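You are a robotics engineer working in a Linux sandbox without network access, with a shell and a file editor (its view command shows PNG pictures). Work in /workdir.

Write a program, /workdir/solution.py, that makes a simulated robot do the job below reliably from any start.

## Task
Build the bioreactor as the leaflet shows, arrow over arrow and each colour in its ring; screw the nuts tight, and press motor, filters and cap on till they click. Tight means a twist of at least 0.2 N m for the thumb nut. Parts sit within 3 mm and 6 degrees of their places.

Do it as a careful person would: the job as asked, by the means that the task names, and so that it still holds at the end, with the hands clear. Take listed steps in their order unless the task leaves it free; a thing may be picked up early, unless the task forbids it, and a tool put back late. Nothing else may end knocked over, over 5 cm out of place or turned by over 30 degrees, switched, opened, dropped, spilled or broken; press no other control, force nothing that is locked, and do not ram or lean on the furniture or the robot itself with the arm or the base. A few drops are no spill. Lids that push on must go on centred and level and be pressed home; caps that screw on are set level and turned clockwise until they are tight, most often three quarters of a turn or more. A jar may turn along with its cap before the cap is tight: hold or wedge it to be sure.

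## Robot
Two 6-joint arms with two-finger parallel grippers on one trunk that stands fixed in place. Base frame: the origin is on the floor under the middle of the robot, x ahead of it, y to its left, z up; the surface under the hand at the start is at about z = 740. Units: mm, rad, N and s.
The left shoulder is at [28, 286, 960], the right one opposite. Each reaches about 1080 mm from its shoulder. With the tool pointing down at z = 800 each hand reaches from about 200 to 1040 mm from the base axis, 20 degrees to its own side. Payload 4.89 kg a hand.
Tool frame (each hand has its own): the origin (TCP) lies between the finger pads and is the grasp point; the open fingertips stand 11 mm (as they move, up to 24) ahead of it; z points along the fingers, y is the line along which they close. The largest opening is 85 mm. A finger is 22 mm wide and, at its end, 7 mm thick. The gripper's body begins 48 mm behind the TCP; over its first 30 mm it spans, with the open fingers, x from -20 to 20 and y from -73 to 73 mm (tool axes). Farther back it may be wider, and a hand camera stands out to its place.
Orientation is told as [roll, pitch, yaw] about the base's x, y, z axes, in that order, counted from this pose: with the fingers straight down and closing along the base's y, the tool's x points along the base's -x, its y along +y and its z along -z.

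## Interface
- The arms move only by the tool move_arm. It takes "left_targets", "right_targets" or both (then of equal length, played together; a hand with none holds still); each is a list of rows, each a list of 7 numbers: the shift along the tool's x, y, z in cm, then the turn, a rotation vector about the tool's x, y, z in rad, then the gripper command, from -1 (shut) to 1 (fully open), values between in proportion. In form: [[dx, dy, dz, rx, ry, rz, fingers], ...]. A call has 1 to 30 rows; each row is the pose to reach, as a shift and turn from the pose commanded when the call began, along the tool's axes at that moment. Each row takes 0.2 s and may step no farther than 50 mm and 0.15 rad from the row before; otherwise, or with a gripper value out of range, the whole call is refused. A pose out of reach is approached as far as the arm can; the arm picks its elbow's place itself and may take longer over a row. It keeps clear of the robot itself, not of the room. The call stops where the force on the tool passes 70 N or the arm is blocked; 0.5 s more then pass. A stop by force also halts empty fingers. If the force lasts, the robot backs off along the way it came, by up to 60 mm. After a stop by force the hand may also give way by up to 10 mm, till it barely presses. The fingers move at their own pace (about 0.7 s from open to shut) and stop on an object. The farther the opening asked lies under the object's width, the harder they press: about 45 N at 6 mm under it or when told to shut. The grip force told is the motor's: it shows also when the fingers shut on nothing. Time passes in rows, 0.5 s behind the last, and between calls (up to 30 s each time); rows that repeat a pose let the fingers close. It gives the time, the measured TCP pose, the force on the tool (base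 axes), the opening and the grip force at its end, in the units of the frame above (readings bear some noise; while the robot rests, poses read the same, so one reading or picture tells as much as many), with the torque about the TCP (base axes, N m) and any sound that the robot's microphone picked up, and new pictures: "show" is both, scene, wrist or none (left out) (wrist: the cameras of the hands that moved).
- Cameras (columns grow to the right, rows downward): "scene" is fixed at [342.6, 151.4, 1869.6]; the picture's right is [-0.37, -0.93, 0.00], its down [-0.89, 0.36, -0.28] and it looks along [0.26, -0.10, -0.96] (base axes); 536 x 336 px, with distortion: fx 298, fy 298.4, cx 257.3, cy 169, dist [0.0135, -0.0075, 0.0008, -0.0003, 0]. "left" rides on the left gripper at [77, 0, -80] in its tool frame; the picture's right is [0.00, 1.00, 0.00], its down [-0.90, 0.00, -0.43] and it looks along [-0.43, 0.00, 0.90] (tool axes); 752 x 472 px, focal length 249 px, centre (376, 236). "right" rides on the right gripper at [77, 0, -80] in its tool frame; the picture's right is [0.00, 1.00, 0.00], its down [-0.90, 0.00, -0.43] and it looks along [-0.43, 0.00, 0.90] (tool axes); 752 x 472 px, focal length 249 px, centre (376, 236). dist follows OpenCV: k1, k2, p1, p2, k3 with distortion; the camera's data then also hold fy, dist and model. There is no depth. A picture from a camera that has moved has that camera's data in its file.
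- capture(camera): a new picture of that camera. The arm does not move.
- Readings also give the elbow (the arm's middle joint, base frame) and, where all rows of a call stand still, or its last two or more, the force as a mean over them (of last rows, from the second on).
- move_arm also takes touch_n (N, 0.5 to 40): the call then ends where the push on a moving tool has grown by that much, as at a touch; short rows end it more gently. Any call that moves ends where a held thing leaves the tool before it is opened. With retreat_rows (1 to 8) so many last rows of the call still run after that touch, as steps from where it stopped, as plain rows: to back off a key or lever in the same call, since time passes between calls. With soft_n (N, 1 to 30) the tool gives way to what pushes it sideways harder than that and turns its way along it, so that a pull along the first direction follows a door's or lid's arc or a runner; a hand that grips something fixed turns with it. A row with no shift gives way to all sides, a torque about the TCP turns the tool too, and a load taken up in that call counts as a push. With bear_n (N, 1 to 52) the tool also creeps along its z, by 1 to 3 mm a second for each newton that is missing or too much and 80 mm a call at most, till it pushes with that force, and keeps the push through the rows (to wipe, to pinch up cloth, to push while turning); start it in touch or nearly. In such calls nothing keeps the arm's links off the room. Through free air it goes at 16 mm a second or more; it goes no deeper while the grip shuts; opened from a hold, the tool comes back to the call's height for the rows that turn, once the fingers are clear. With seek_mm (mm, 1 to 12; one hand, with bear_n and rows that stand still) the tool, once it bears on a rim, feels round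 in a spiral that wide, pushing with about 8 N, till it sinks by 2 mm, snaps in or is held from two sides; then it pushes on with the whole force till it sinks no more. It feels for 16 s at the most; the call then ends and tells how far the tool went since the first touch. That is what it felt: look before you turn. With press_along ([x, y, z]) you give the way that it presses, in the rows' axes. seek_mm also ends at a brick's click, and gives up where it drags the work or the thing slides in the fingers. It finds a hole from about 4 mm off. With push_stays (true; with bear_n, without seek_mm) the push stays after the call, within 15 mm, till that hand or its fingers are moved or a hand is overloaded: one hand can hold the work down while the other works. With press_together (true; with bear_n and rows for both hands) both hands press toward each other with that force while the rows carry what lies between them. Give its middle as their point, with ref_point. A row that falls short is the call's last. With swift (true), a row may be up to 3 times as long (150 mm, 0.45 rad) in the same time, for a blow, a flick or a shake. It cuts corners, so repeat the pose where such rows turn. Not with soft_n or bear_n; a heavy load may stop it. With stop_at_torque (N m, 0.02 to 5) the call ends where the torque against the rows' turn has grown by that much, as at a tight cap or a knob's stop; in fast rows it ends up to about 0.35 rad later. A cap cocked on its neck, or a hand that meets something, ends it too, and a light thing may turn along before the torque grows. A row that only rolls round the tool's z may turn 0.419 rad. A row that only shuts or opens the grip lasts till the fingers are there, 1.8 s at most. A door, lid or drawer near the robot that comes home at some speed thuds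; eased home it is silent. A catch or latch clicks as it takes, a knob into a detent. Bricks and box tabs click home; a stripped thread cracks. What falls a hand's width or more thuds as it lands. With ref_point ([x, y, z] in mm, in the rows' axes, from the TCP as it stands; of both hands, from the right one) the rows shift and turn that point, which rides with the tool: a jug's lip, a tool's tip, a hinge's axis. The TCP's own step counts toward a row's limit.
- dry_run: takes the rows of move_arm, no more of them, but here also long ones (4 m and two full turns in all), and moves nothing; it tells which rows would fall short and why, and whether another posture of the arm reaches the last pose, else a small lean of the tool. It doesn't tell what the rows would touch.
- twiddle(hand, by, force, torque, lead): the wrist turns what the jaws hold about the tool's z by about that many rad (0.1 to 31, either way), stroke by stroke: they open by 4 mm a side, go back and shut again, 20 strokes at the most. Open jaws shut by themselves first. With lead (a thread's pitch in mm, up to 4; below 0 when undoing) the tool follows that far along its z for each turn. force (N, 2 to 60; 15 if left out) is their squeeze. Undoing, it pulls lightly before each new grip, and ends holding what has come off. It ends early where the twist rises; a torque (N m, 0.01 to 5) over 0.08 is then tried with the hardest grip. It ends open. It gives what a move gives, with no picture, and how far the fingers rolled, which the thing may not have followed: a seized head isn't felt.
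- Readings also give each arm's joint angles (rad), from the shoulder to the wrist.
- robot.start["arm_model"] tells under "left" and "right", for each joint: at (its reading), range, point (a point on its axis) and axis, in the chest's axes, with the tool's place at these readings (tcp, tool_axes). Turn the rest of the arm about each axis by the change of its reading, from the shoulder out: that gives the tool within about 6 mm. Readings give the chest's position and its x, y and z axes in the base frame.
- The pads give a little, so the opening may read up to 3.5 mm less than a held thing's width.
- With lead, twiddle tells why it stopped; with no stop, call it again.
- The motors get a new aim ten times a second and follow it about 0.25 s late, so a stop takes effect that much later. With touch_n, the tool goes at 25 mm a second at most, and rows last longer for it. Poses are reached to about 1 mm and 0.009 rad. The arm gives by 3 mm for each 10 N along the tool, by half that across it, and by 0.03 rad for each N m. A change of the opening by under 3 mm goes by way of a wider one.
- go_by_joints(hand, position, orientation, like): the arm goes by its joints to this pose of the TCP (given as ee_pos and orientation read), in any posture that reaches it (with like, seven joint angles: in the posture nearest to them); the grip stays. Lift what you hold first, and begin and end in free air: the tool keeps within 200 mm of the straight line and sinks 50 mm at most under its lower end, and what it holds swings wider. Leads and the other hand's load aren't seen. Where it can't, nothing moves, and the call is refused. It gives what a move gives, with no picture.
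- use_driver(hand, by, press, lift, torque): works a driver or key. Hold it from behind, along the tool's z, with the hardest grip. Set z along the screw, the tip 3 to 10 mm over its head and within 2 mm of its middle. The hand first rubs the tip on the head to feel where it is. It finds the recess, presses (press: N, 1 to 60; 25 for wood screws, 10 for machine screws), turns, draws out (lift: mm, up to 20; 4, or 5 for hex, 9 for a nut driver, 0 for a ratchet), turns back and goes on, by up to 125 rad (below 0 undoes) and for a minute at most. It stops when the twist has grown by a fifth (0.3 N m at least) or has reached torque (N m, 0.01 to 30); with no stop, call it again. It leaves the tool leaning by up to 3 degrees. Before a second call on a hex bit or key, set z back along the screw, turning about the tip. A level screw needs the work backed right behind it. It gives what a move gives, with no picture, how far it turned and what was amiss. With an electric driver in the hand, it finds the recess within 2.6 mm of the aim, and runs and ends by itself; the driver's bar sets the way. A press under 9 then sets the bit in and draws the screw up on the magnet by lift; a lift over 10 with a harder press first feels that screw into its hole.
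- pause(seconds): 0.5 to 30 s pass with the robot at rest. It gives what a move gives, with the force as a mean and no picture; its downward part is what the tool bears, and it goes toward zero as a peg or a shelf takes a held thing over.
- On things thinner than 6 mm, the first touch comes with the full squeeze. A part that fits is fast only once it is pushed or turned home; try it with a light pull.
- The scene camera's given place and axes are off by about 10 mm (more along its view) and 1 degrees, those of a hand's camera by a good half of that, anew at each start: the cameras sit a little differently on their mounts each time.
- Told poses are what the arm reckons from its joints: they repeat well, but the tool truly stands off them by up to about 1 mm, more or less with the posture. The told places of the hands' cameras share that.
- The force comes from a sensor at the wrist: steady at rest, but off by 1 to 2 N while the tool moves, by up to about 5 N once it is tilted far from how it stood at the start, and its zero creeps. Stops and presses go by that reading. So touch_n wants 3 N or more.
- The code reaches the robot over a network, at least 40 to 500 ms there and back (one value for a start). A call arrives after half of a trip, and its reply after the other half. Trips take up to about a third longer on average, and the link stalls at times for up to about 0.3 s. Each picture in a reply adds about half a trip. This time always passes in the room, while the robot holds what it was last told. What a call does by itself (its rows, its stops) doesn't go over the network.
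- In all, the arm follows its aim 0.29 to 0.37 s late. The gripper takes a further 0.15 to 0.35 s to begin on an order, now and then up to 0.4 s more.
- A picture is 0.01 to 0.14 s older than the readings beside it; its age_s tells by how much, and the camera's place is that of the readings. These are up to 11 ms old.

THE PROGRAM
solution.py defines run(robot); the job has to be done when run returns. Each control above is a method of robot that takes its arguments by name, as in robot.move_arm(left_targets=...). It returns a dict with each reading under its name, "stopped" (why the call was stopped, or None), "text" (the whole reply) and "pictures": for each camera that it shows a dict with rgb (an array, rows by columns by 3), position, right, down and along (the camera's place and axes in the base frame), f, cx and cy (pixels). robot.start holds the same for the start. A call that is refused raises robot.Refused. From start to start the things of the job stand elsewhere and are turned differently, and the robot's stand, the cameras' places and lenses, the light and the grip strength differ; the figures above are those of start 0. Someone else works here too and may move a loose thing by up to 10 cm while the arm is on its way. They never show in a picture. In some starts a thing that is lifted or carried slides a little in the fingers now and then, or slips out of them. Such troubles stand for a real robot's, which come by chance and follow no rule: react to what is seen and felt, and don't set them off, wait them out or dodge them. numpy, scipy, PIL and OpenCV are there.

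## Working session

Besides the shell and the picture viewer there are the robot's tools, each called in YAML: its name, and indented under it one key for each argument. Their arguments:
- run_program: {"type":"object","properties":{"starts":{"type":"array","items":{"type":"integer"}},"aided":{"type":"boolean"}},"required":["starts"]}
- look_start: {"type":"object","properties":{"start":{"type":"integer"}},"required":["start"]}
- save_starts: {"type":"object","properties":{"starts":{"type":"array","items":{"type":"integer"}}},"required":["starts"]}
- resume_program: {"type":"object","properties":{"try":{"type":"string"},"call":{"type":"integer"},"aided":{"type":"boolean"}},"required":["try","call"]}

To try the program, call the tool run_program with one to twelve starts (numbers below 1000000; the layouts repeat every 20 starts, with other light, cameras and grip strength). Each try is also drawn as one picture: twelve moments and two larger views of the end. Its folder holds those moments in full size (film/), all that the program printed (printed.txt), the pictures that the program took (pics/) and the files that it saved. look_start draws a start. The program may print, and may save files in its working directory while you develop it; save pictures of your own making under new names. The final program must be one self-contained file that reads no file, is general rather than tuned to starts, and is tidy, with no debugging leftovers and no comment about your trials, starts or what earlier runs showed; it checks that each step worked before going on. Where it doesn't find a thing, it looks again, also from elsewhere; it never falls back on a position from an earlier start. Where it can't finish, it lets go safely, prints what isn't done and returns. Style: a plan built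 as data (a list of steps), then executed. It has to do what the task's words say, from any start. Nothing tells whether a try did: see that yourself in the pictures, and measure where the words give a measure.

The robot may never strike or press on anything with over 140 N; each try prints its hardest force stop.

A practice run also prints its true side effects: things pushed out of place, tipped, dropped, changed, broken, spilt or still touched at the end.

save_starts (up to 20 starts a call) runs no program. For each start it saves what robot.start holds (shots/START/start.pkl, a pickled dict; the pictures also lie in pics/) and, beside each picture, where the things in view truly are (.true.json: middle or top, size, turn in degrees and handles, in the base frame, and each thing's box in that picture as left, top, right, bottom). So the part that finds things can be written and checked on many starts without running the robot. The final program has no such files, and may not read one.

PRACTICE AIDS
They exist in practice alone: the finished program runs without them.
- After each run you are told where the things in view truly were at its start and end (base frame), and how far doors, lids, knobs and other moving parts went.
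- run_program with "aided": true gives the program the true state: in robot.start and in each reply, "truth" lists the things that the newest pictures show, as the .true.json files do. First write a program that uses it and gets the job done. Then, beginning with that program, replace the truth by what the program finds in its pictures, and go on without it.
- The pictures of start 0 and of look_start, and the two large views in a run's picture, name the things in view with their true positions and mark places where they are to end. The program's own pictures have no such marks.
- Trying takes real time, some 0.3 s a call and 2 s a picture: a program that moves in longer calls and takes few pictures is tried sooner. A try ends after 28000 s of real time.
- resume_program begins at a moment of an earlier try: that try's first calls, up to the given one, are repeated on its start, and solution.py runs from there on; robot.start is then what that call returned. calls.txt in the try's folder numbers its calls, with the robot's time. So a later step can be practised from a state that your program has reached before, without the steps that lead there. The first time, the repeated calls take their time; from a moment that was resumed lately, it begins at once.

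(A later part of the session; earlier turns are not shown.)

```bash
cd /workdir; cat src/a_head.py src/b_geom.py src/c_parts.py src/d_vision.py
```

```text
"""Builds the bench bioreactor of the leaflet with two arms and their hand cameras.

Every part is a set of tubes and boxes. The same shapes serve to find the part in
pictures, to keep the hands clear of it, and to check that it sits in its place.
Lengths are in mm, angles in rad, poses are 4 x 4 matrices in the base frame.
"""
from collections import namedtuple
from functools import cached_property, lru_cache
from itertools import product

import cv2
import numpy as np
from scipy.spatial.transform import Rotation

# ----------------------------------------------------------------------------- geometry

UP = np.array([0.0, 0.0, 1.0])
Tube = namedtuple("Tube", "colour r z0 z1 bore x y", defaults=(0.0, 0.0, 0.0))
Box = namedtuple("Box", "colour x0 x1 y0 y1 z0 z1")
Line = namedtuple("Line", "colour a b")


def shift(x=0.0, y=0.0, z=0.0):
    pose = np.eye(4)
    pose[:3, 3] = x, y, z
    return pose


def turn(x=0.0, y=0.0, z=0.0):
    pose = np.eye(4)
    pose[:3, :3] = Rotation.from_rotvec([x, y, z]).as_matrix()
    return pose


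def inverse(pose):
    return np.linalg.inv(pose)


def carry(pose, points):
    return np.asarray(points, float) @ pose[:3, :3].T + pose[:3, 3]


def rotvec(pose):
    return Rotation.from_matrix(pose[:3, :3]).as_rotvec()


def heading(pose):
    return np.arctan2(pose[1, 0], pose[0, 0])


def lean(pose):
    return np.arccos(np.clip(pose[2, 2], -1, 1))


def wrap(angle):
    return (angle + np.pi) % (2 * np.pi) - np.pi


def unit(v):
    return v / (np.linalg.norm(v, axis=-1, keepdims=True) + 1e-12)


def polar(r, degrees):
    return r * np.cos(np.radians(degrees)), r * np.sin(np.radians(degrees))


def first(entry):
    return entry[0]


def ramp(value, low, high):
    return np.clip((value - low) / (high - low), 0, 1)


def nudged(pose, step):
    """The pose shifted by step[:3] and turned about its own origin by step[3:], in base axes."""
    new = turn(*step[3:]) @ pose
    new[:3, 3] = pose[:3, 3] + step[:3]
    return new


def slab(origin, rays, low, high):
    a, b = (low - origin) / rays, (high - origin) / rays
    return np.minimum(a, b), np.maximum(a, b)


class Body:
    """A rigid thing: its solids in its own frame, and its pose."""

    def __init__(self, name, solids, pose=None):
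        self.name, self.solids, self.pose = name, solids, pose
        self.tubes = np.array([s[1:] for s in solids if isinstance(s, Tube)], float).reshape(-1, 6)
        self.boxes = np.array([s[1:] for s in solids if isinstance(s, Box)], float).reshape(-1, 6)
        r, z0, z1, _, x, y = self.tubes.T
        bounds = np.vstack([np.c_[x - r, x + r, y - r, y + r, z0, z1], self.boxes])
        self.low, self.high = bounds[:, ::2].min(0), bounds[:, 1::2].max(0)
        self.radius = np.linalg.norm(self.high - self.low) / 2
        self.round = not len(self.boxes) and not self.tubes[:, 4:].any()

    def at(self, pose):
        return Body(self.name, self.solids, pose)

    @property
    def place(self):
        return self.pose[:3, 3]

    @property
    def middle(self):
        return carry(self.pose, (self.low + self.high) / 2)

    def hides(self, eye, points, grow):
        """Which points lie behind this body, grown by some mm, as seen from the eye."""
        rays = points - eye
        along = np.clip(rays @ (self.middle - eye) / np.sum(rays ** 2, 1), 0, 1)
        near = np.linalg.norm(eye + along[:, None] * rays - self.middle, axis=1) < self.radius + abs(grow)
        hidden = np.zeros(len(points), bool)
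        if not near.any():
            return hidden
        o = carry(inverse(self.pose), eye)
        d = (rays[near] @ self.pose[:3, :3] + 1e-9).T[:, :, None]
        spans = [slab(o[k], d[k], self.boxes[:, 2 * k] - grow, self.boxes[:, 2 * k + 1] + grow) for k in range(3)]
        enter, leave = np.max([s[0] for s in spans], 0), np.min([s[1] for s in spans], 0)
        hit = np.any((enter < np.minimum(leave, 1)) & (leave > 0), 1)
        r, z0, z1, bore, x, y = self.tubes.T
        flat = d[0] ** 2 + d[1] ** 2
        mid = ((x - o[0]) * d[0] + (y - o[1]) * d[1]) / flat
        miss = (x - o[0]) ** 2 + (y - o[1]) ** 2 - mid ** 2 * flat
        outer = np.sqrt(np.maximum((r + grow) ** 2 - miss, 0) / flat)
        inner = np.sqrt(np.maximum(np.where(bore > 0, bore - grow, 0) ** 2 - miss, 0) / flat)
        enter, leave = slab(o[2], d[2], z0 - grow, z1 + grow)
        enter, leave = np.maximum(enter, mid - outer), np.minimum(leave, mid + outer)
        enter = np.where(abs(enter - mid) < inner, mid + inner, enter)
        thick = z1 - z0 + 2 * grow > 0
        hidden[near] = hit | np.any((enter < np.minimum(leave, 1)) & (leave > 0) & thick, 1)
        return hidden

    def gap(self, points):
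        """Distance of each point from the body; below zero inside it."""
        p = carry(inverse(self.pose), points)
        r, z0, z1, bore, x, y = self.tubes.T
        out = np.hypot(p[:, :1] - x, p[:, 1:2] - y)
        across = np.maximum(out - r, np.where(bore > 0, bore - out, -np.inf))
        height = np.maximum(z0 - p[:, 2:], p[:, 2:] - z1)
        tubes = np.hypot(np.maximum(across, 0), np.maximum(height, 0)) + np.minimum(np.maximum(across, height), 0)
        q = np.maximum(self.boxes[:, ::2] - p[:, None], p[:, None] - self.boxes[:, 1::2])
        boxes = np.linalg.norm(np.maximum(q, 0), axis=2) + np.minimum(q.max(2), 0)
        return np.hstack([tubes, boxes]).min(1)

    def skin(self, spacing):
        """Points all over the surface, in the body's frame."""
        def steps(a, b):
            return np.linspace(a, b, int(np.ceil((b - a) / spacing)) + 1)
        points = []
        for r, z0, z1, bore, x, y in self.tubes:
            rings = [(r, z) for z in steps(z0, z1)] + [(s, z) for s in steps(bore, r)[:-1] for z in (z0, z1)]
            points += [circle(s, z, x, y, spacing)[0] for s, z in rings]
        for box in self.boxes:
            grid = np.stack(np.meshgrid(*[steps(*box[k:k + 2]) for k in (0, 2, 4)]), -1).reshape(-1, 3)
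            points.append(grid[np.any((grid == box[::2]) | (grid == box[1::2]), 1)])
        return np.vstack(points)

    def outline(self, eye, spacing):
        """Points on the edges that may show from the eye, and the edges' directions (own frame)."""
        eye = carry(inverse(self.pose), eye)
        edges = []
        for s in self.solids:
            if s.colour is None:
                continue
            if isinstance(s, Tube):
                edges += [circle(r, z, s.x, s.y, spacing) for r in {s.r, s.bore} - {0} for z in {s.z0, s.z1}]
                bearing = np.arctan2(eye[1] - s.y, eye[0] - s.x)
                graze = np.arccos(min(1, s.r / (np.hypot(eye[0] - s.x, eye[1] - s.y) + 1e-9)))
                for a in (bearing - graze, bearing + graze) if graze > 0 and s.z1 - s.z0 > 2 else ():
                    x, y = s.x + s.r * np.cos(a), s.y + s.r * np.sin(a)
                    edges.append(segment((x, y, s.z0), (x, y, s.z1), spacing))
            elif isinstance(s, Line):
                edges.append(segment(s.a, s.b, spacing))
            else:
                corners = np.array([[x, y, z] for x in s[1:3] for y in s[3:5] for z in s[5:7]])
                edges += [segment(corners[i], corners[i | bit], spacing)
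                          for i in range(8) for bit in (1, 2, 4) if not i & bit]
        return np.vstack([e[0] for e in edges]), np.vstack([e[1] for e in edges])


def circle(r, z, x, y, spacing):
    a = np.linspace(0, 2 * np.pi, int(np.clip(2 * np.pi * r / spacing, 8, 96)), endpoint=False)
    return np.c_[x + r * np.cos(a), y + r * np.sin(a), z + 0 * a], np.c_[-np.sin(a), np.cos(a), 0 * a]


def segment(a, b, spacing):
    a, b = np.array(a, float), np.array(b, float)
    n = int(min(np.linalg.norm(b - a) / spacing, 30))
    return a + ((np.arange(n) + 0.5) / max(n, 1))[:, None] * (b - a), np.tile(unit(b - a), (n, 1))


# ----------------------------------------------------------------------------- the parts

TABLE = 740.0
STUDS = [polar(72, a) for a in (90, 215, 325)]
PORTS = {c: polar(38, 60 * k) for k, c in enumerate(("yellow", "purple", "dark", "green", "red", "blue"))}
PORT_BORES = dict(yellow=4.5, purple=4.5, dark=6.6, green=4.5, red=7.6, blue=7.6)
RINGS = dict(green=(126, 48), yellow=(126, 0), blue=(126, -48))
RACK_HOLES = dict(red=(-75, -24), blue=(-25, -24), yellow=(25, -24), green=(75, -24), purple=(75, 24),
                  dark=(20, 24), tan=(-50, 24))
DECK, RACK_TOP = 24.0, 107.0
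NUTS = ("nut 1", "nut 2", "nut 3")


def bottle(colour):
    return [Tube(None, 16, 0, 1.4), Tube("label", 16.9, 1.4, 53), Tube(None, 14, 53, 60), Tube(colour, 12.2, 60.2, 72.5)]


def probe(colour, r):
    return [Tube("steel", r, 0, 79), Tube(colour, 7.9, 79.2, 109.2), Tube("steel", 4.8, 109.2, 118.3)]


def pipe(colour, length):
    return [Tube("steel", 3, 0, length), Tube(colour, 7.9, length, length + 20),
            Tube("steel", 2.8, length + 20, length + 29.6)]


def air_filter(colour):
    return [Tube("white", 6, 0, 11.5, 3), Tube(None, 13.6, 11.7, 19.5), Tube(colour, 14, 13.1, 18.7), Tube("white", 3, 20.5, 26),
            Tube(None, 2, 26, 30.5), Tube("white", 1.9, 30.6, 30.6), Tube("white", 13.7, 11.8, 11.8), Tube("white", 13.7, 19.5, 19.5)]


def on_leaflet(y, up):
    return up / 2, y, 12 + up * np.sqrt(0.75)


def frame_lines(y0, y1, up0, up1):
    corners = [on_leaflet(*c) for c in ((y0, up0), (y1, up0), (y1, up1), (y0, up1))]
    return [Line("print", corners[k - 1], corners[k]) for k in range(4)]


SHAPES = {
    "stand": [Box("slate", -96, 154, -88, 92, 6, DECK), Tube("steel", 62, DECK, 42, 57.5)]
    + [Tube(c, 21.5, DECK, 38, 17.8, *xy) for c, xy in RINGS.items()]
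    + [Tube("steel", r, z0, z1, 0, *xy) for xy in STUDS for r, z0, z1 in ((5, DECK, 116), (3, 116, 137))],
    "rack": [Box("white", -108.5, 108.5, -52.5, 52.5, 92, RACK_TOP), Box(None, -107, 107, -51, 51, 0, 92)],
    "leaflet": [Box(None, 3 + 0.577 * z, 175, -209, 209, z - 10, z + 12) for z in range(0, 260, 12)]
    + frame_lines(-166, -71, 9, 77) + frame_lines(-202, 202, 5, 267) + frame_lines(-202, 202, 92, 179),
    "head plate": [Tube("steel", 84, 0, 8, 18), Tube("steel", 22, 8, 25, 18)]
    + [Tube(c, 10.4, 8, 12, PORT_BORES[c], *xy) for c, xy in PORTS.items()]
    + [Tube("dark", 3.55, 8, 8, 0, *xy) for xy in STUDS],
    "strip": [Box("steel", -80, 80, -15, 15, 0, 9)] + [Tube("steel", 2.3, 9, 12, 0, x) for x in (-55, 0, 55)],
    "vessel": [Tube(None, 54.5, 0, 86, 52), Tube(None, 62, 86, 90, 52), Tube("glass", 62, 90, 90, 52),
               Tube("glass", 54.5, 0, 0)],
    "gasket": [Tube("red", 50, 0, 9, 47), Tube("red", 62, 9, 12, 47)],
    "stirrer": [Tube(None, 16, 0, 13), Tube("steel", 3, 13, 76), Tube("tan", 17.8, 77, 97), Tube("tan", 20.9, 97.5, 101.3),
                Tube("tan", 14.8, 101.3, 117.4), Tube("steel", 4.6, 117.4, 127.3)],
    "temperature probe": probe("yellow", 3), "oxygen probe": probe("blue", 6), "acidity probe": probe("red", 6),
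    "condenser": [Tube("steel", 5, 0, 15), Tube("dark", 10.2, 17.3, 28.8), Tube("steel", 10, 28.8, 63),
                  Tube("steel", 2.8, 64, 74.7)],
    "sampling pipe": pipe("purple", 71), "sparger": pipe("green", 83),
    "green bottle": bottle("green"), "yellow bottle": bottle("yellow"), "blue bottle": bottle("blue"),
    "motor": [Tube("steel", 15.8, 0, 11, 5), Tube("dark", 15.8, 11, 45.6), Tube(None, 14, 45.6, 47.6), Tube("dark", 14, 47.6, 47.6),
              Tube("steel", 3.9, 47.6, 52.5)],
    **{nut: [Tube(None, 7.5, 0, 5), Tube("dark", 13.3, 5, 16, 3.2)] for nut in NUTS},
    "cap": [Tube("purple", 6.2, 0, 11, 3.2), Tube("purple", 7.4, 11, 20.6), Tube(None, 6, 20.6, 22),
            Tube("purple", 6.1, 22.2, 22.2)],
    "exhaust filter": air_filter("dark"), "air filter": air_filter("green"),
}


@lru_cache(maxsize=None)
def part_skin(name):
    return Body(name, SHAPES[name]).skin(12)


def spot(colour, inner, outer, z, x=0.0, y=0.0):
    """A ring of colour, and its surround that is of another."""
    return [Mark(colour, inner, outer, x, y, z, 1), Mark(colour, outer + 3, outer + 9, x, y, z, -1)]


def seat_depth(name):
    """How far a probe or pipe hangs below its collar."""
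    return SHAPES[name][0].z1


Mark = namedtuple("Mark", "colour inner outer x y z weight")
RACKED = {"temperature probe": "yellow", "oxygen probe": "blue", "acidity probe": "red",
          "condenser": "dark", "sampling pipe": "purple", "sparger": "green"}
MARKS = {
    "stand": [m for c, xy in RINGS.items() for m in spot(c, 15, 22, 36, *xy)],
    "rack": [m for n, c in RACKED.items() if c != "dark" for m in spot(c, 0, 8, RACK_TOP + 15, *RACK_HOLES[c])],
    "leaflet": [Mark("dark", inner, outer, *on_leaflet(y, up), weight) for inner, outer, y, up, weight in (
        (0, 16, 30, 33, 1), (0, 9, -155, 25, 0.5), (0, 9, -155, 62, 0.5), (0, 6, -78, 16, 0.5), (0, 6, -78, 70, 0.5),
        (0, 14, -42, 45, -1), (0, 14, 98, 45, -1), (0, 10, -186, 45, -1))],
    "strip": [Mark("glass", 0, 2, x, y, 10, 1 if abs(y) == 15 else -1) for x in (-70, -28, 28, 70) for y in (-26, -15, 0, 15, 26)]
    + [Mark("glass", 0, 2, x, 0, 10, 2) for x in (-80, -55, 0, 55, 80)],
    "head plate": [m for c, xy in PORTS.items() for m in spot(c, 4, 10, 12, *xy)],
    "gasket": spot("red", 48, 61, 11),
    "vessel": [Mark("glass", 56, 63, 0, 0, 90, 1), Mark("glass", 66, 72, 0, 0, 90, -0.5), Mark("glass", 42, 49, 0, 0, 90, -0.5)],
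    "stirrer": spot("tan", 0, 17, 102),
    **{f"{c} bottle": spot(c, 0, 12, 69) for c in RINGS},
    "motor": spot("dark", 5, 15, 40),
    **{nut: spot("dark", 0, 13, 12) for nut in NUTS},
    "cap": spot("purple", 0, 7, 15),
    "air filter": spot("white", 0, 13, 20), "exhaust filter": spot("white", 0, 13, 20),
}


def fingertip(width):
    """How far the fingertips stand ahead of the TCP at this opening."""
    return np.sqrt(57.15 ** 2 - (width / 2 - 4.9) ** 2) - 32


def gripper(width, pose=None):
    """The fingers and their links in the tool frame, with the pads' clean edges as lines."""
    tip, w = fingertip(width), width / 2
    boxes = [(11, w, w + 7, tip - 37.5, tip), (8, w + 7, w + 14, tip - 40, tip - 6),
             (15, w, w + 22, tip - 50, tip - 38), (15, w + 15, w + 35, tip - 58, tip - 43),
             (20, min(w, 15), w + 14, -60, tip - 48), (11, w + 22, 48 + 0.7 * w, -60, tip - 55),
             (20, 0, 68 + 0.2 * w, -93, -58)]
    lines = [((x, y, tip - 36), (x, y, tip - 6)) for x, y in ((-11, w), (11, w + 1.45), (11, w + 6.65))]
    lines += [((-6, w, tip - 0.2), (6, w, tip - 0.2)), ((11, w + 2, tip - 37.5), (11, w + 6, tip - 37.5)),
              ((11, w + 1, tip - 3.3), (11, w + 6, tip - 3.3))]
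    solids = [Box(None, -20, 20, -30, 30, -100, -48)]
    for side in (1, -1):
        solids += [Box(None, -x, x, *sorted((side * y0, side * y1)), z0, z1) for x, y0, y1, z0, z1 in boxes]
        solids += [Line("dark", *(np.array(ends) * [1, side, 1])) for ends in lines]
    return Body("gripper", solids, pose)


# ----------------------------------------------------------------------------- pictures

HUES = dict(red=(4, 14), yellow=(46, 13), green=(135, 32), blue=(216, 20), purple=(280, 26), tan=(36, 12))
TINTS = (*HUES, "dark", "white")
LOOKALIKES = dict(dark=("dark", "slate"), tan=("tan", "yellow"), yellow=("yellow", "tan"))
FLAT = np.array([30, 30, 0.01, 1e-5, 1e-5, 0.2])
FREE = np.array([10, 10, 10, 0.2, 0.2, 0.2])


class Camera:
    """A hand camera: its pose in the tool frame, first as told and then as calibration finds it."""

    def __init__(self, picture, tool):
        told = shift(*picture["position"])
        told[:3, :3] = Rotation.from_matrix(np.array([picture[k] for k in ("right", "down", "along")]).T).as_matrix()
        self.mount = inverse(tool) @ told
        self.grey = None


class View:
    """One picture of a hand camera, with the hand as it stood."""

    def __init__(self, picture, camera, hand):
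        self.rgb = picture["rgb"]
        self.f, self.centre = picture["f"], np.array([picture["cx"], picture["cy"]])
        self.camera, self.hand = camera, hand
        self.maps = {}

    @property
    def pose(self):
        return self.hand.pose @ self.camera.mount

    @property
    def eye(self):
        return self.pose[:3, 3]

    def pixels(self, points):
        pose = self.pose
        q = (points - pose[:3, 3]) @ pose[:3, :3]
        return self.centre + self.f * q[..., :2] / np.maximum(q[..., 2:], 1e-3)

    def inside(self, uv, margin=5):
        return np.all((uv > margin) & (uv < np.array(self.rgb.shape[1::-1]) - 1 - margin), -1)

    def shows(self, points, others=(), grow=1.5):
        """Which points are in the picture and hidden neither by the hand nor by other bodies."""
        seen = self.inside(self.pixels(points))
        eye = self.eye
        for body in [self.hand, *others]:
            if seen.any() and body.name != "vessel":
                seen[seen] = ~body.hides(eye, points[seen], grow)
        return seen

    def table_pixels(self):
        x, y = np.meshgrid(np.arange(450, 1000, 12.0), np.arange(-550, 550, 12.0))
        points = np.c_[x.ravel(), y.ravel(), np.full(x.size, TABLE)]
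        uv = self.pixels(points[self.shows(points)]).astype(int)
        return self.rgb[uv[:, 1], uv[:, 0]]

    @cached_property
    def smooth(self):
        """The picture, slightly blurred, with the table's grey at 1 in every channel."""
        return cv2.GaussianBlur(self.rgb.astype(np.float32) / self.camera.grey, (0, 0), 0.7)

    @cached_property
    def grain(self):
        """For each pixel, the direction across the edge there as a doubled angle; the clearer the edge, the longer."""
        down, right = np.gradient(self.smooth, axis=(0, 1))
        field = np.dstack([(right ** 2 - down ** 2).sum(2), 2 * (right * down).sum(2)])
        field /= np.linalg.norm(field, axis=2, keepdims=True) + 0.002
        return cv2.GaussianBlur(field, (0, 0), 0.8) * self.free[..., None]

    def open_pixels(self, bodies, cell):
        """For each pixel: 1 where none of the bodies shows, else 0."""
        height, width = self.rgb.shape[:2]
        uv = np.stack(np.meshgrid(np.arange(cell / 2, width, cell), np.arange(cell / 2, height, cell)), -1)
        rays = np.dstack([(uv - self.centre) / self.f, np.ones(uv.shape[:2])])
        eye, far = self.eye, carry(self.pose, 1500 * rays.reshape(-1, 3))
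        mask = np.ones(len(far), np.uint8)
        for body in bodies:
            mask[body.hides(eye, far, 3.0)] = 0
        return cv2.resize(mask.reshape(uv.shape[:2]), (width, height), interpolation=cv2.INTER_NEAREST)

    @cached_property
    def free(self):
        return self.open_pixels([self.hand], 8)

    def likeness(self, colour):
        """For each pixel, from 0 to 255, how much it looks like this colour."""
        if colour not in self.maps:
            hue, saturation, value = cv2.split(cv2.cvtColor(self.smooth, cv2.COLOR_RGB2HSV))
            if colour in HUES:
                middle, width = HUES[colour]
                like = ramp(abs((hue - middle + 180) % 360 - 180), 1.5 * width, width) * ramp(value * saturation, 0.05, 0.12)
                if colour == "tan":
                    like *= ramp(saturation, 0.15, 0.25) * ramp(saturation, 0.68, 0.55)
                else:
                    like *= ramp(saturation, *((0.4, 0.55) if colour == "yellow" else (0.25, 0.42)))
            elif colour == "white":
                like = ramp(value, 0.85, 1.15) * ramp(saturation, 0.3, 0.18)
            elif colour == "glass":
                like = ramp(np.hypot(*np.gradient(value)), 0.008, 0.03)
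            else:
                like = ramp(value, 0.75, 0.55) * ramp(value * saturation, 0.2, 0.12)
            self.maps[colour] = (like * 255).astype(np.uint8) * self.free
        return self.maps[colour]


def sample(image, uv):
    uv = uv.astype(np.float32)
    return cv2.remap(image, uv[..., 0], uv[..., 1], cv2.INTER_LINEAR, borderMode=cv2.BORDER_REPLICATE)


def visible_edges(body, view, others):
    """Edge points of the body that the view shows: own frame, pixels, and normals in the picture."""
    eye = view.eye
    scale = np.linalg.norm(body.middle - eye) / view.f
    own, along = body.outline(eye, 3 * scale)
    points = carry(body.pose, own)
    if body.name == "gripper":
        seen = view.inside(view.pixels(points))
    else:
        seen = view.shows(points, [b for b in others if b.name != body.name])
    if body.name not in ("vessel", "gripper") and seen.any():
        seen[seen] = ~body.hides(eye, points[seen], -0.25)
    points, along = points[seen], along[seen] @ body.pose[:3, :3].T
    uv = view.pixels(points)
    tangent = unit(view.pixels(points + 0.1 * along) - uv)
    return own[seen], uv, tangent[:, ::-1] * [1, -1]


def contrast(view, uv, normal, offsets):
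    """The picture's contrast across edges, at offsets (pixels) along their normals."""
    at = uv[:, None] + offsets[:, None] * normal[:, None]
    across, along = 0.6 * normal[:, None], normal[:, None, ::-1] * [1, -1]
    step = sum(sample(view.smooth, at + k * along + across) - sample(view.smooth, at + k * along - across)
               for k in (-1, 0, 1))
    return np.linalg.norm(step, axis=2) / 3


Match = namedtuple("Match", "body view own normal target weight")


def match_edges(body, view, others, reach):
    """Pairs the body's edge points with the picture's edges within reach (pixels)."""
    own, uv, normal = visible_edges(body, view, others)
    if len(own) < 6:
        return None
    offsets = np.arange(-reach - 0.5, reach + 0.6, 0.5)
    strength = contrast(view, uv, normal, offsets)
    left, mid, right = strength[:, :-2], strength[:, 1:-1], strength[:, 2:]
    peaks = mid * ((mid >= left) & (mid > right))
    best = np.argmax(np.sqrt(peaks) * np.exp(-0.5 * (offsets[1:-1] / reach) ** 2), 1)
    pick = np.arange(len(own)), best
    bend = np.minimum(left[pick] + right[pick] - 2 * mid[pick], -1e-6)
    offset = offsets[best + 1] + np.clip(0.25 * (left[pick] - right[pick]) / bend, -0.25, 0.25)
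    faint = 0.35 if body.name == "vessel" else 1.0
    weight = ramp(peaks[pick], 0.025 * faint, 0.15 * faint)
    return Match(body, view, own, normal, np.sum(uv * normal, 1) + offset, weight)


def misfit(match):
    points = carry(match.body.pose, match.own)
    return np.sum(match.view.pixels(points) * match.normal, 1) - match.target, points


def fit(bodies, views, others=(), freedom=FLAT, reaches=(4, 2.5, 1.5), pivot=None, calibrate=False):
    """Moves the bodies, and with calibrate the cameras' mounts, until edges and pictures agree.

    freedom gives the expected size of the shift and turn along each axis of the base, or of the pivot frame.
    """
    cameras = list(dict.fromkeys(v.camera for v in views)) if calibrate else []
    slot = {id(thing): slice(6 * k, 6 * k + 6) for k, thing in enumerate([*bodies, *cameras])}
    prior = np.diag(np.concatenate([freedom] * len(bodies) + [[8, 8, 8, 0.015, 0.015, 0.015]] * len(cameras)) ** -2.0)
    if pivot is not None:
        lever = np.eye(6)
        lever[:3, 3:] = np.cross(np.eye(3), bodies[0].place - pivot[:3, 3])
        lever = np.kron(np.eye(2), pivot[:3, :3].T) @ lever
        prior = lever.T @ prior @ lever
    for body in bodies:
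        spin = np.r_[0, 0, 0, 1e4 * body.round * body.pose[:3, 2]]
        prior[slot[id(body)], slot[id(body)]] += np.outer(spin, spin)
    moved = np.zeros(len(prior))
    for reach in reaches:
        pairs = [(b, v, others) for v in views for b in bodies] + [(v.hand, v, ()) for v in views if calibrate]
        matches = [m for m in (match_edges(*pair, reach) for pair in pairs) if m]
        for _ in range(4):
            system, pull = prior.copy(), -prior @ moved
            for m in matches:
                error, points = misfit(m)
                axes = m.view.pose[:3, :3]
                q = (points - m.view.eye) @ axes
                g = m.view.f / q[:, 2:] * np.c_[m.normal, -np.sum(m.normal * q[:, :2], 1) / q[:, 2]]
                blocks = {id(m.body): np.c_[g @ axes.T, np.cross(points - m.body.place, g @ axes.T)],
                          id(m.view.camera): -np.c_[g, np.cross(q, g)]}
                blocks = [(slot[key], block) for key, block in blocks.items() if key in slot]
                weight = m.weight / (1 + (error / (0.3 * reach)) ** 2) ** 2
                for rows, a in blocks:
                    pull[rows] -= a.T @ (weight * error)
                    for columns, b in blocks:
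                        system[rows, columns] += a.T @ (weight[:, None] * b)
            step = np.linalg.solve(system, pull)
            moved += step
            for body in bodies:
                body.pose = nudged(body.pose, step[slot[id(body)]])
            for camera in cameras:
                part = step[slot[id(camera)]]
                camera.mount = camera.mount @ shift(*part[:3]) @ turn(*part[3:])


def prepare_camera(views):
    """From one camera's views of the table: its grey, and a first correction of its mount by the open fingers."""
    view = views[0]
    colours = np.vstack([v.table_pixels() for v in views]).astype(np.float32)
    low, high = np.percentile(colours.sum(1), [45, 80])
    view.camera.grey = colours[(colours.sum(1) >= low) & (colours.sum(1) <= high)].mean(0)
    mean = np.mean([np.sqrt(v.rgb.mean(2, dtype=np.float32)) for v in views], 0)
    slopes = np.dstack(np.gradient(cv2.GaussianBlur(mean, (0, 0), 2.0))[::-1])
    own, _, normal = visible_edges(view.hand, view, ())
    points = carry(inverse(view.camera.mount), own)
    offsets = np.mgrid[-22:23:1.5, -22:23:1.5, -22:23:1.5].reshape(3, -1).T
    q = points - offsets[:, None]
    across = np.sum(sample(slopes, view.centre + view.f * q[..., :2] / q[..., 2:]) * normal, 2)
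    view.camera.mount = view.camera.mount @ shift(*offsets[np.sqrt(abs(across)).sum(1).argmax()])
```

```bash
cd /workdir; cat src/e_find.py src/f_hand.py
```

```text
# ----------------------------------------------------------------------------- finding things

WORKSPACE = np.array([[340.0, -660.0], [1140.0, 700.0]])


class Mosaic:
    """Several views laid over each other on level slices, where a thing is sharp at its own height only."""

    def __init__(self, views, ignored=(), area=WORKSPACE, cell=2.5):
        self.views, self.cell, self.corner = views, cell, area[0]
        self.masks = [view.free * view.open_pixels(ignored, 4) for view in views]
        self.x, self.y = np.meshgrid(*[np.arange(*area[:, k], cell, dtype=np.float32) for k in (0, 1)])
        self.slices = {}

    def slice(self, colour, z):
        if (colour, z) not in self.slices:
            total, weights = np.zeros_like(self.x), np.full_like(self.x, 0.05)
            for view, mask in zip(self.views, self.masks):
                eye, axes = view.eye.astype(np.float32), view.pose[:3, :3]
                lens = np.array([[view.f, 0, view.centre[0]], [0, view.f, view.centre[1]], [0, 0, 1]])
                warp = lens @ axes.T @ np.c_[self.cell * np.eye(3, 2), np.r_[self.corner, TABLE + z] - eye]
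                both = cv2.warpPerspective(cv2.merge([view.likeness(colour) * mask, 255 * mask]), warp, self.x.shape[::-1],
                                           flags=cv2.INTER_LINEAR | cv2.WARP_INVERSE_MAP)
                offset = self.x - eye[0], self.y - eye[1], np.float32(TABLE + z) - eye[2]
                ahead = sum(o * float(a) for o, a in zip(offset, axes[:, 2])) > 20
                weight = ahead * (160000 / (sum(o * o for o in offset) + 40000)) ** 2 / 255
                total += weight * both[..., 0]
                weights += weight * both[..., 1]
            self.slices[colour, z] = total / weights
        return self.slices[colour, z]

    def response(self, mark):
        n = int(mark.outer / self.cell) + 1
        r = self.cell * np.hypot(*np.mgrid[-n:n + 1, -n:n + 1])
        kernel = ramp(r, mark.inner - 1.5, mark.inner + 1) * ramp(r, mark.outer + 1.5, mark.outer - 1)
        return cv2.filter2D(self.slice(mark.colour, round(mark.z)), -1, mark.weight * kernel / kernel.sum())

    def candidates(self, marks, yaws=(0.0,), count=6):
        """The level poses at which the marks show best, with their scores."""
        spots = {}
        for mark in marks:
            spots[mark.x, mark.y] = spots.get((mark.x, mark.y), 0) + self.response(mark)
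        best, best_yaw = np.full_like(self.x, -9), np.zeros_like(self.x)
        for yaw in yaws:
            score = sum(cv2.warpAffine(image, np.c_[np.eye(2), -carry(turn(z=yaw), [*xy, 0])[:2] / self.cell], image.shape[::-1])
                        for xy, image in spots.items())
            best_yaw[score > best] = yaw
            best = np.maximum(best, score)
        best /= sum(max(m.weight, 0) for m in marks)
        found = []
        for _ in range(count):
            at = np.unravel_index(best.argmax(), best.shape)
            found.append((best[at], shift(self.x[at], self.y[at], TABLE) @ turn(z=best_yaw[at])))
            best[np.hypot(self.x - self.x[at], self.y - self.y[at]) < 18] = -9
        return found


@lru_cache(maxsize=None)
def solid_skin(solid):
    return Body("solid", [solid]).skin(4)


def colour_support(body, views, others, colours=TINTS):
    """How much of the body's coloured surface shows its colour in the views."""
    total = count = 0.0
    for solid in body.solids:
        if isinstance(solid, Tube) and solid.colour in colours:
            points = carry(body.pose, solid_skin(solid))
            for view in views:
                seen = points[view.shows(points, [b for b in others if b.name != body.name])]
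                seen = seen[~body.hides(view.eye, seen, -0.3)] if len(seen) else seen
                if len(seen):
                    weight = (300 / np.linalg.norm(body.middle - view.eye)) ** 2
                    total += weight * sample(view.likeness(solid.colour), view.pixels(seen)[None]).sum(dtype=float) / 255
                    count += weight * len(seen)
    return total / (count + 2)


def edge_support(body, views, others):
    """How much of the body's outline lies on edges of the views, and how many points tell."""
    matches = [m for m in (match_edges(body, view, others, 2) for view in views) if m]
    count = sum(len(m.weight) for m in matches)
    return sum(m.weight @ ramp(abs(misfit(m)[0]), 1.4, 0.7) for m in matches) / (count + 5), count


def tinted(name):
    return [solid for solid in SHAPES[name] if isinstance(solid, Tube) and solid.colour in TINTS]


def heart(name):
    """The middle of a part's coloured solids, in its own frame."""
    return np.vstack([solid_skin(solid) for solid in tinted(name)]).mean(0) * UP


@lru_cache(maxsize=None)
def aspects(name):
    """How a round part looks from every 10 degrees of its xz plane, from above to below.

    For each direction: points on its edges, the same a little farther along the edges, and points of its colours.
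    """
    body, rng, looks = Body(name, SHAPES[name], np.eye(4)), np.random.default_rng(0), []
    skin = np.vstack([solid_skin(solid) for solid in tinted(name)])
    for angle in np.radians(np.arange(0, 181, 10)):
        eye = heart(name) + carry(turn(y=angle), 220 * UP)
        points, along = body.outline(eye, 1.5)
        odds = [1e-6 + ~body.hides(eye, p, -0.25) for p in (points, skin)]
        edges, colours = (rng.choice(len(p), 50, p=p / p.sum()) for p in odds)
        looks.append(np.vstack([points[edges], points[edges] + 0.3 * along[edges], skin[colours[:25]]]))
    return (np.array(looks) - heart(name)).astype(np.float32)


def resemblance(name, places, axes, view):
    """For many places and axes of a round part, how well its edges and how well its colours agree with a view."""
    toward = unit(view.eye - places)
    across = unit(np.cross(axes, toward))
    look = np.round(np.degrees(np.arccos(np.clip(np.sum(axes * toward, 1), -1, 1))) / 10).astype(int)
    uv = view.pixels(places[:, None] + aspects(name)[look] @ np.stack([np.cross(across, axes), across, axes], 1))
    x, y = unit(uv[:, 50:100] - uv[:, :50]).T
    edges = np.sum(sample(view.grain, uv[:, :50]).T * [y * y - x * x, -2 * x * y], 0).mean(0)
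    colours = np.max([sample(view.likeness(c), uv[:, 100:]) for c in {s.colour for s in tinted(name)}], 0)
    return edges, colours.mean(1) / 255


def tumbled(name, seed, views, count=5):
    """The likeliest distinct poses of a round part whose colours are near a seed, refined from many attitudes at once."""
    rng, n, k = np.random.default_rng(0), 48, 20
    turns, heights = 2.4 * np.arange(n), np.linspace(-1, 1, n)
    axes = np.c_[np.sqrt(1 - heights ** 2) * np.cos(turns), np.sqrt(1 - heights ** 2) * np.sin(turns), heights]
    places, length = np.tile(seed, (n, 1)), np.ptp(aspects(name)[..., 2])
    for spread in np.geomspace(1, 0.1, 12):
        steps = rng.normal(size=(n, k, 6)) * spread * (rng.random((n, k, 1)) > [0.3, 0.3, 0.3, 0, 0, 0])
        steps[:, 0] = 0
        places = (places[:, None] + 4 * steps[..., :3]).reshape(-1, 3)
        axes = unit(axes[:, None] + min(0.3, 25 / length) * steps[..., 3:]).reshape(-1, 3)
        edges, colours = np.mean([resemblance(name, places, axes, view) for view in views], 0)
        score = edges + (0.2 + spread) * colours
        best = score.reshape(n, k).argmax(1) + k * np.arange(n)
        places, axes, score = places[best], axes[best], score[best]
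    poses = []
    for i in np.argsort(-score):
        if len(poses) < count and all(axes[i] @ pose[:3, 2] < 0.98 for pose in poses):
            attitude = turn(z=np.arctan2(axes[i, 1], axes[i, 0])) @ turn(y=np.arccos(axes[i, 2]))
            poses.append(shift(*places[i]) @ attitude @ shift(*-heart(name)))
    return poses


class Scene:
    """Where everything is believed to be."""

    def __init__(self):
        self.bodies, self.witnesses = {}, {}
        self.spread = None  # the corners of the area in which the parts first stood

    def __getitem__(self, name):
        return self.bodies[name]

    def add(self, body, views):
        self.bodies[body.name], self.witnesses[body.name] = body, nearest_views(body.middle, views, 4)

    def but(self, *names):
        return [body for name, body in self.bodies.items() if name not in names]

    def open_places(self, name, count=3):
        """Level poses on the table with much room about them, in easy reach and not far from a part."""
        x, y = np.meshgrid(*[np.arange(*self.spread[:, k], 30) for k in (0, 1)])
        grid = np.c_[x.ravel(), y.ravel(), np.full(x.size, TABLE + 20)]
        score = np.min([other.gap(grid) for other in self.but(name)], 0).clip(0, 130) - 0.15 * abs(grid[:, 0] - 560)
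        score -= 0.03 * np.linalg.norm(grid - self[name].place, axis=1)
        places = []
        for _ in range(count):
            places.append(shift(*grid[score.argmax(), :2], TABLE))
            score[np.linalg.norm(grid - places[-1][:3, 3], axis=1) < 150] = -np.inf
        return places

    def trust(self, body, views):
        """From 0 to 1, how well the views bear out a body's outline and colours."""
        others = self.but(body.name)
        colours = ramp(colour_support(body, views, others), -0.05, 0.3) if tinted(body.name) else 1
        return colours * edge_support(body, views, others)[0]

    def impossible(self, body, slack):
        """Whether a body would reach into the table or another thing, or hang in the air, by more than slack allows."""
        core = carry(body.pose, part_skin(body.name))
        gaps = [other.gap(core).min() for other in self.but(body.name)] + [(core[:, 2].min() - TABLE) / 2]
        return body.name != "leaflet" and not -slack < min(gaps) < 2 * slack

    def best(self, name, poses, views, freedom, enough=0.66, slack=4):
        """The best borne out of a part's possible poses after fitting, with its trust."""
        ranked = [(0.0, None)]
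        for pose in poses:
            body = Body(name, SHAPES[name], pose)
            near = nearest_views(body.middle, views)
            if near and not self.impossible(body, 2 * slack):
                fit([body], near, self.but(name), freedom, (5, 3, 2, 1.5))
                ranked.append((0.0 if self.impossible(body, slack) else self.trust(body, near), body))
                if ranked[-1][0] > enough:
                    break
        return max(ranked, key=first)

    def find_standing(self, name, mosaic, lifts=(0,)):
        """The best borne out pose of a part that stands on the table, or about level at some heights above it."""
        turning, found = any(m.x or m.y for m in MARKS[name]), []
        yaws = np.radians(np.arange(0, 360, 3)) if turning else (0.0,)
        for z in lifts:
            marks = [mark._replace(z=mark.z + z) for mark in MARKS[name]]
            found += [(score, shift(z=z) @ pose) for score, pose in mosaic.candidates(marks, yaws, 3 if turning else 12)]
        poses = [pose for score, pose in sorted(found, key=first, reverse=True)[:12] if score > 0.15]
        return self.best(name, poses, mosaic.views, FREE / 2 if any(lifts) else FLAT)

    def alike(self, colour):
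        """Whatever of the known things may pass for this colour."""
        colours, found = LOOKALIKES.get(colour, (colour,)), []
        for body in self.but():
            solids = [s for s in body.solids if s.colour in colours or colour == "white" or body.name == "leaflet"]
            found += [Body(body.name, solids, body.pose)] if solids else []
        return found

    def seeds(self, name, views):
        """Places where one of a part's colours shows and no known thing is."""
        radius, seeds = max(solid.r for solid in tinted(name)), []
        for colour in sorted({solid.colour for solid in tinted(name)}):
            mosaic, found, enough = Mosaic(views, self.alike(colour)), [], len(seeds) + 4
            for z in (8, 18, 32, 50, 70, 90, 115, 135, 160):
                marks = spot(colour, radius - 13 if radius > 30 else 0, radius, z)
                found += [(score, pose[:3, 3] + z * UP) for score, pose in mosaic.candidates(marks, count=12)]
            for score, seed in sorted(found, key=first, reverse=True):
                gap = min([seed[2] - TABLE] + [other.gap(seed[None])[0] for other in self.but(name)])
                new = all(np.linalg.norm(seed - other) > 30 for other in seeds)
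                if new and score > 0.03 and 3 < gap < 120 and seed[0] < 1100 and len(seeds) < enough:
                    seeds.append(seed)
        return seeds

    def find_fallen(self, name, seed, views):
        """The best borne out pose of a round part that is any way up near a seed, with its trust."""
        near = nearest_views(seed, views, 4, self.but(name))
        if len(near) < 2:
            return 0.0, None
        trust, body = self.best(name, [shift(*seed[:2], TABLE)] * (name in MARKS), near, FLAT)
        fallen = self.best(name, tumbled(name, seed, near), near, FREE / 2, enough=1)
        return fallen if fallen[0] > trust + 0.08 else (trust, body)


def nearest_views(point, views, count=6, others=()):
    showing = [view for view in views if view.shows(point[None], others, -1)[0]]
    return sorted(showing, key=lambda view: np.linalg.norm(view.eye - point))[:count]


# ----------------------------------------------------------------------------- the arms

DOWN = turn(y=np.pi)
OPEN = 85.0
HOUSING = Body("housing", [Box(None, 60, 100, -20, 20, -118, -82), Box(None, -58, -30, -20, 20, -124, -82),
                           Tube(None, 40, -190, -98)]).skin(14)


def tool_pose(place, yaw=0.0, pitch=0.0):
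    """The tool pointing down, swung forward by pitch and then turned by yaw."""
    return shift(*place) @ turn(z=yaw) @ turn(y=-pitch) @ DOWN


@lru_cache(maxsize=None)
def hand_skin(width):
    return np.vstack([gripper(width).skin(8), HOUSING])


class Trouble(Exception):
    """Something did not go as it should."""


Posture = namedtuple("Posture", "spare bearing roll joints")


class Hand:
    """One arm: what it can reach, and its moves."""

    def __init__(self, robot, name):
        self.robot, self.name = robot, name
        self.side = 1 if name == "left" else -1
        self.shoulder = np.array(robot.start["chest position"]) + robot.start["arm_model"][name]["point"][0]
        self.parking = tool_pose((440, 560 * self.side, 1060), 0.17 * self.side)
        self.neighbour = np.array([400, -540 * self.side])  # the middle of the other hand and wrist while they wait
        self.reply = robot.start
        self.camera = Camera(robot.start["pictures"][name], self.pose)
        self.opening = OPEN
        self.load, self.load_width = None, 0.0
        self.heard = ""
        self.goal, self.mishaps = self.pose, []  # where it last went, and where the step at hand last had trouble

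    def reading(self, key):
        return np.array(self.reply[f"{self.name}_{key}"], float)

    @property
    def pose(self):
        pose = shift(*self.reading("ee_pos"))
        pose[:3, :3] = Rotation.from_euler("xyz", self.reading("orientation")).as_matrix()
        return pose @ DOWN

    @property
    def width(self):
        return float(self.reading("gripper_width"))

    @property
    def clicked(self):
        return "snap" in self.heard or "click" in self.heard

    def posture(self, tool):
        """For a tool pose: the reach to spare, the arm's bearing, the wrist's roll, and points along the arm."""
        wrist = tool[:3, 3] - 242 * tool[:3, 2] - self.shoulder
        bearing = np.arctan2(wrist[1], wrist[0]) + self.side * np.arcsin(min(1, 134 / np.hypot(*wrist[:2])))
        ahead, across = np.array([np.cos(bearing), np.sin(bearing), 0]), np.array([-np.sin(bearing), np.cos(bearing), 0])
        link = unit(np.cross(tool[:3, 2], across))
        end = wrist - 100 * link + 127 * self.side * across
        span = np.hypot(end @ ahead, end[2])
        rise = np.arctan2(end[2], end @ ahead) + np.arccos(np.clip((span ** 2 + 425 ** 2 - 392 ** 2) / (850 * span), -1, 1))
        elbow = 425 * (np.cos(rise) * ahead + np.sin(rise) * UP)
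        roll = np.arctan2(np.cross(link, tool[:3, 0]) @ tool[:3, 2], -link @ tool[:3, 0])
        joints = self.shoulder + [wrist, wrist - 50 * link, wrist - 100 * link, (wrist - 100 * link + end) / 2,
                                  *np.linspace(end, elbow, 7)]
        apart = np.linalg.norm(np.vstack([joints[:, :2], tool[:2, 3]]) - self.neighbour, axis=1).min()
        return Posture(min(816 - span, span - 190, 100 * (3.0 - abs(roll)), apart - 280), bearing, roll, joints)

    def gaps(self, tool, width, bodies, load=None):
        """How far the hand, its arm and its load stay from each of the bodies, and last from the table."""
        skin, joints, gaps = carry(tool, hand_skin(round(width))), self.posture(tool).joints, []
        above_table = min(skin[:, 2].min(), joints[:, 2].min() - 70) - TABLE
        if load:
            skin = np.vstack([skin, carry(tool @ load.pose, part_skin(load.name))])
        for body in bodies:
            own = carry(inverse(body.pose), skin)
            near = np.all((own > body.low - 30) & (own < body.high + 30), 1)
            by_arm = body.gap(joints).min() - 56 if joints[:, 2].min() < body.middle[2] + body.radius + 86 else 30
            gaps.append(min(30, by_arm, body.gap(skin[near]).min() if near.any() else 30))
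        return np.array(gaps + [above_table + 4])

    def glide(self, start, goal):
        """A function that gives the poses from start (0) to goal (1), rolling the way that the wrist allows."""
        ends = []
        for tool in (start, goal):
            frame = tool @ DOWN
            yaw = np.arctan2(frame[1, 0] - frame[0, 1], frame[0, 0] + frame[1, 1])
            posture = self.posture(tool)
            guess = posture.bearing + posture.roll
            ends.append(np.r_[tool[:3, 3], guess + wrap(yaw - guess), rotvec(turn(z=-yaw) @ frame)])

        def between(share):
            v = ends[0] + share * (ends[1] - ends[0])
            return shift(*v[:3]) @ turn(z=v[3]) @ turn(*v[4:]) @ DOWN
        change = ends[1] - ends[0]
        return between, np.linalg.norm(change[:3]), abs(change[3]) + np.linalg.norm(change[4:])

    def path(self, goals, step):
        """Row poses through the goals; long legs start and end gently."""
        poses = [self.pose]
        for goal in goals:
            between, length, angle = self.glide(poses[-1], goal)
            n = int(np.ceil(max(length / step, angle / 0.14, 1e-3)))
            if length > 0.5 or angle > 0.02 or goal is goals[-1]:
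                paces = np.r_[0.35, np.ones(n - 1), 0.45, 0.2] if length > 30 and step > 10 else np.ones(n)
                poses += [between(share) for share in np.cumsum(paces) / paces.sum()]
        return poses[1:]

    def send(self, rows, show="none", **options):
        """One call with these shifts (mm) and turns. Gives the reason for a stop, or None."""
        rows = np.c_[np.array(rows) * [0.1, 0.1, 0.1, 1, 1, 1], np.full(len(rows), 2 * self.opening / OPEN - 1)]
        try:
            self.reply = self.robot.move_arm(**{self.name + "_targets": rows.tolist()}, show=show, **options)
        except self.robot.Refused as refusal:
            raise Trouble(f"a move was refused: {refusal}") from None
        self.heard += str(self.reply.get("heard") or "")
        stop = self.reply["stopped"]
        gone = self.width < 2 or "left the tool" in (stop or "")
        if self.load and (gone or self.width < self.load_width - 3):
            name, self.load, self.load_width = self.load.name, None if gone else self.load, self.width
            raise Trouble(f"the {name} slipped")
        return stop

    def play(self, poses, show="none", **options):
        """Runs the row poses, in as many calls as they take. Gives the reason for a stop, or None."""
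        origin, stop = self.pose, None
        while poses and not stop:
            rows = []
            for pose in poses[:30]:
                relative = inverse(origin) @ pose
                rows.append([*relative[:3, 3], *rotvec(relative)])
                if np.linalg.norm(rows[-1][3:]) > 2.7:
                    break
            origin, poses = poses[len(rows) - 1], poses[len(rows):]
            stop = self.send(rows, "none" if poses else show, **options)
        return stop

    def move(self, *goals, step=45, **options):
        return self.play(self.path(goals, step), **options)

    def twist(self, angle, pace, about, rise=0.0, **options):
        """Turns clockwise about the upright through a point, by pace a row, having first risen by some mm."""
        own = inverse(self.pose)
        axis = own[:3, :3] @ -UP
        if axis[2] > 0.999:
            axis = UP
        else:
            pace, options["ref_point"] = min(pace, 0.14), carry(own, about).tolist()
        if "bear_n" in options:
            options["press_along"] = axis.tolist()
        count = min(int(np.ceil(abs(angle) / pace)), 29)
        turns = np.sign(angle) * np.minimum(pace * np.arange(rise == 0, count + 1), abs(angle))
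        return self.send([[*(-rise * axis), *(a * axis)] for a in turns], **options)

    def press(self, force, rows=1, **options):
        """Bears straight down with this force."""
        return self.send([np.zeros(6)] * rows, bear_n=force, press_along=(-self.pose[2, :3]).tolist(), **options)

    def wiggle(self, force, reach):
        """Bears down lightly while the tool circles and swivels, by a little more each row."""
        k = np.arange(30)
        size = np.minimum((k + 4) / 20, 1) * (k < 28)
        down = -self.pose[2, :3]
        shifts = reach * np.c_[np.cos(0.8 * k), np.sin(0.8 * k), 0 * k] @ self.pose[:3, :3]
        rows = size[:, None] * np.c_[shifts, np.outer(reach / 80 * np.sin(0.47 * k), down)]
        return self.send(rows, bear_n=force, press_along=down.tolist())

    def grip(self, opening, **options):
        self.opening = float(np.clip(opening, 0, OPEN))
        return self.play([self.pose], **options)

    def view(self):
        """The picture that came with the last move, or else a new one."""
        if self.name not in (self.reply.get("pictures") or {}):
            self.play([self.pose], show="wrist")
        return View(self.reply["pictures"][self.name], self.camera, gripper(self.width, self.pose))
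```

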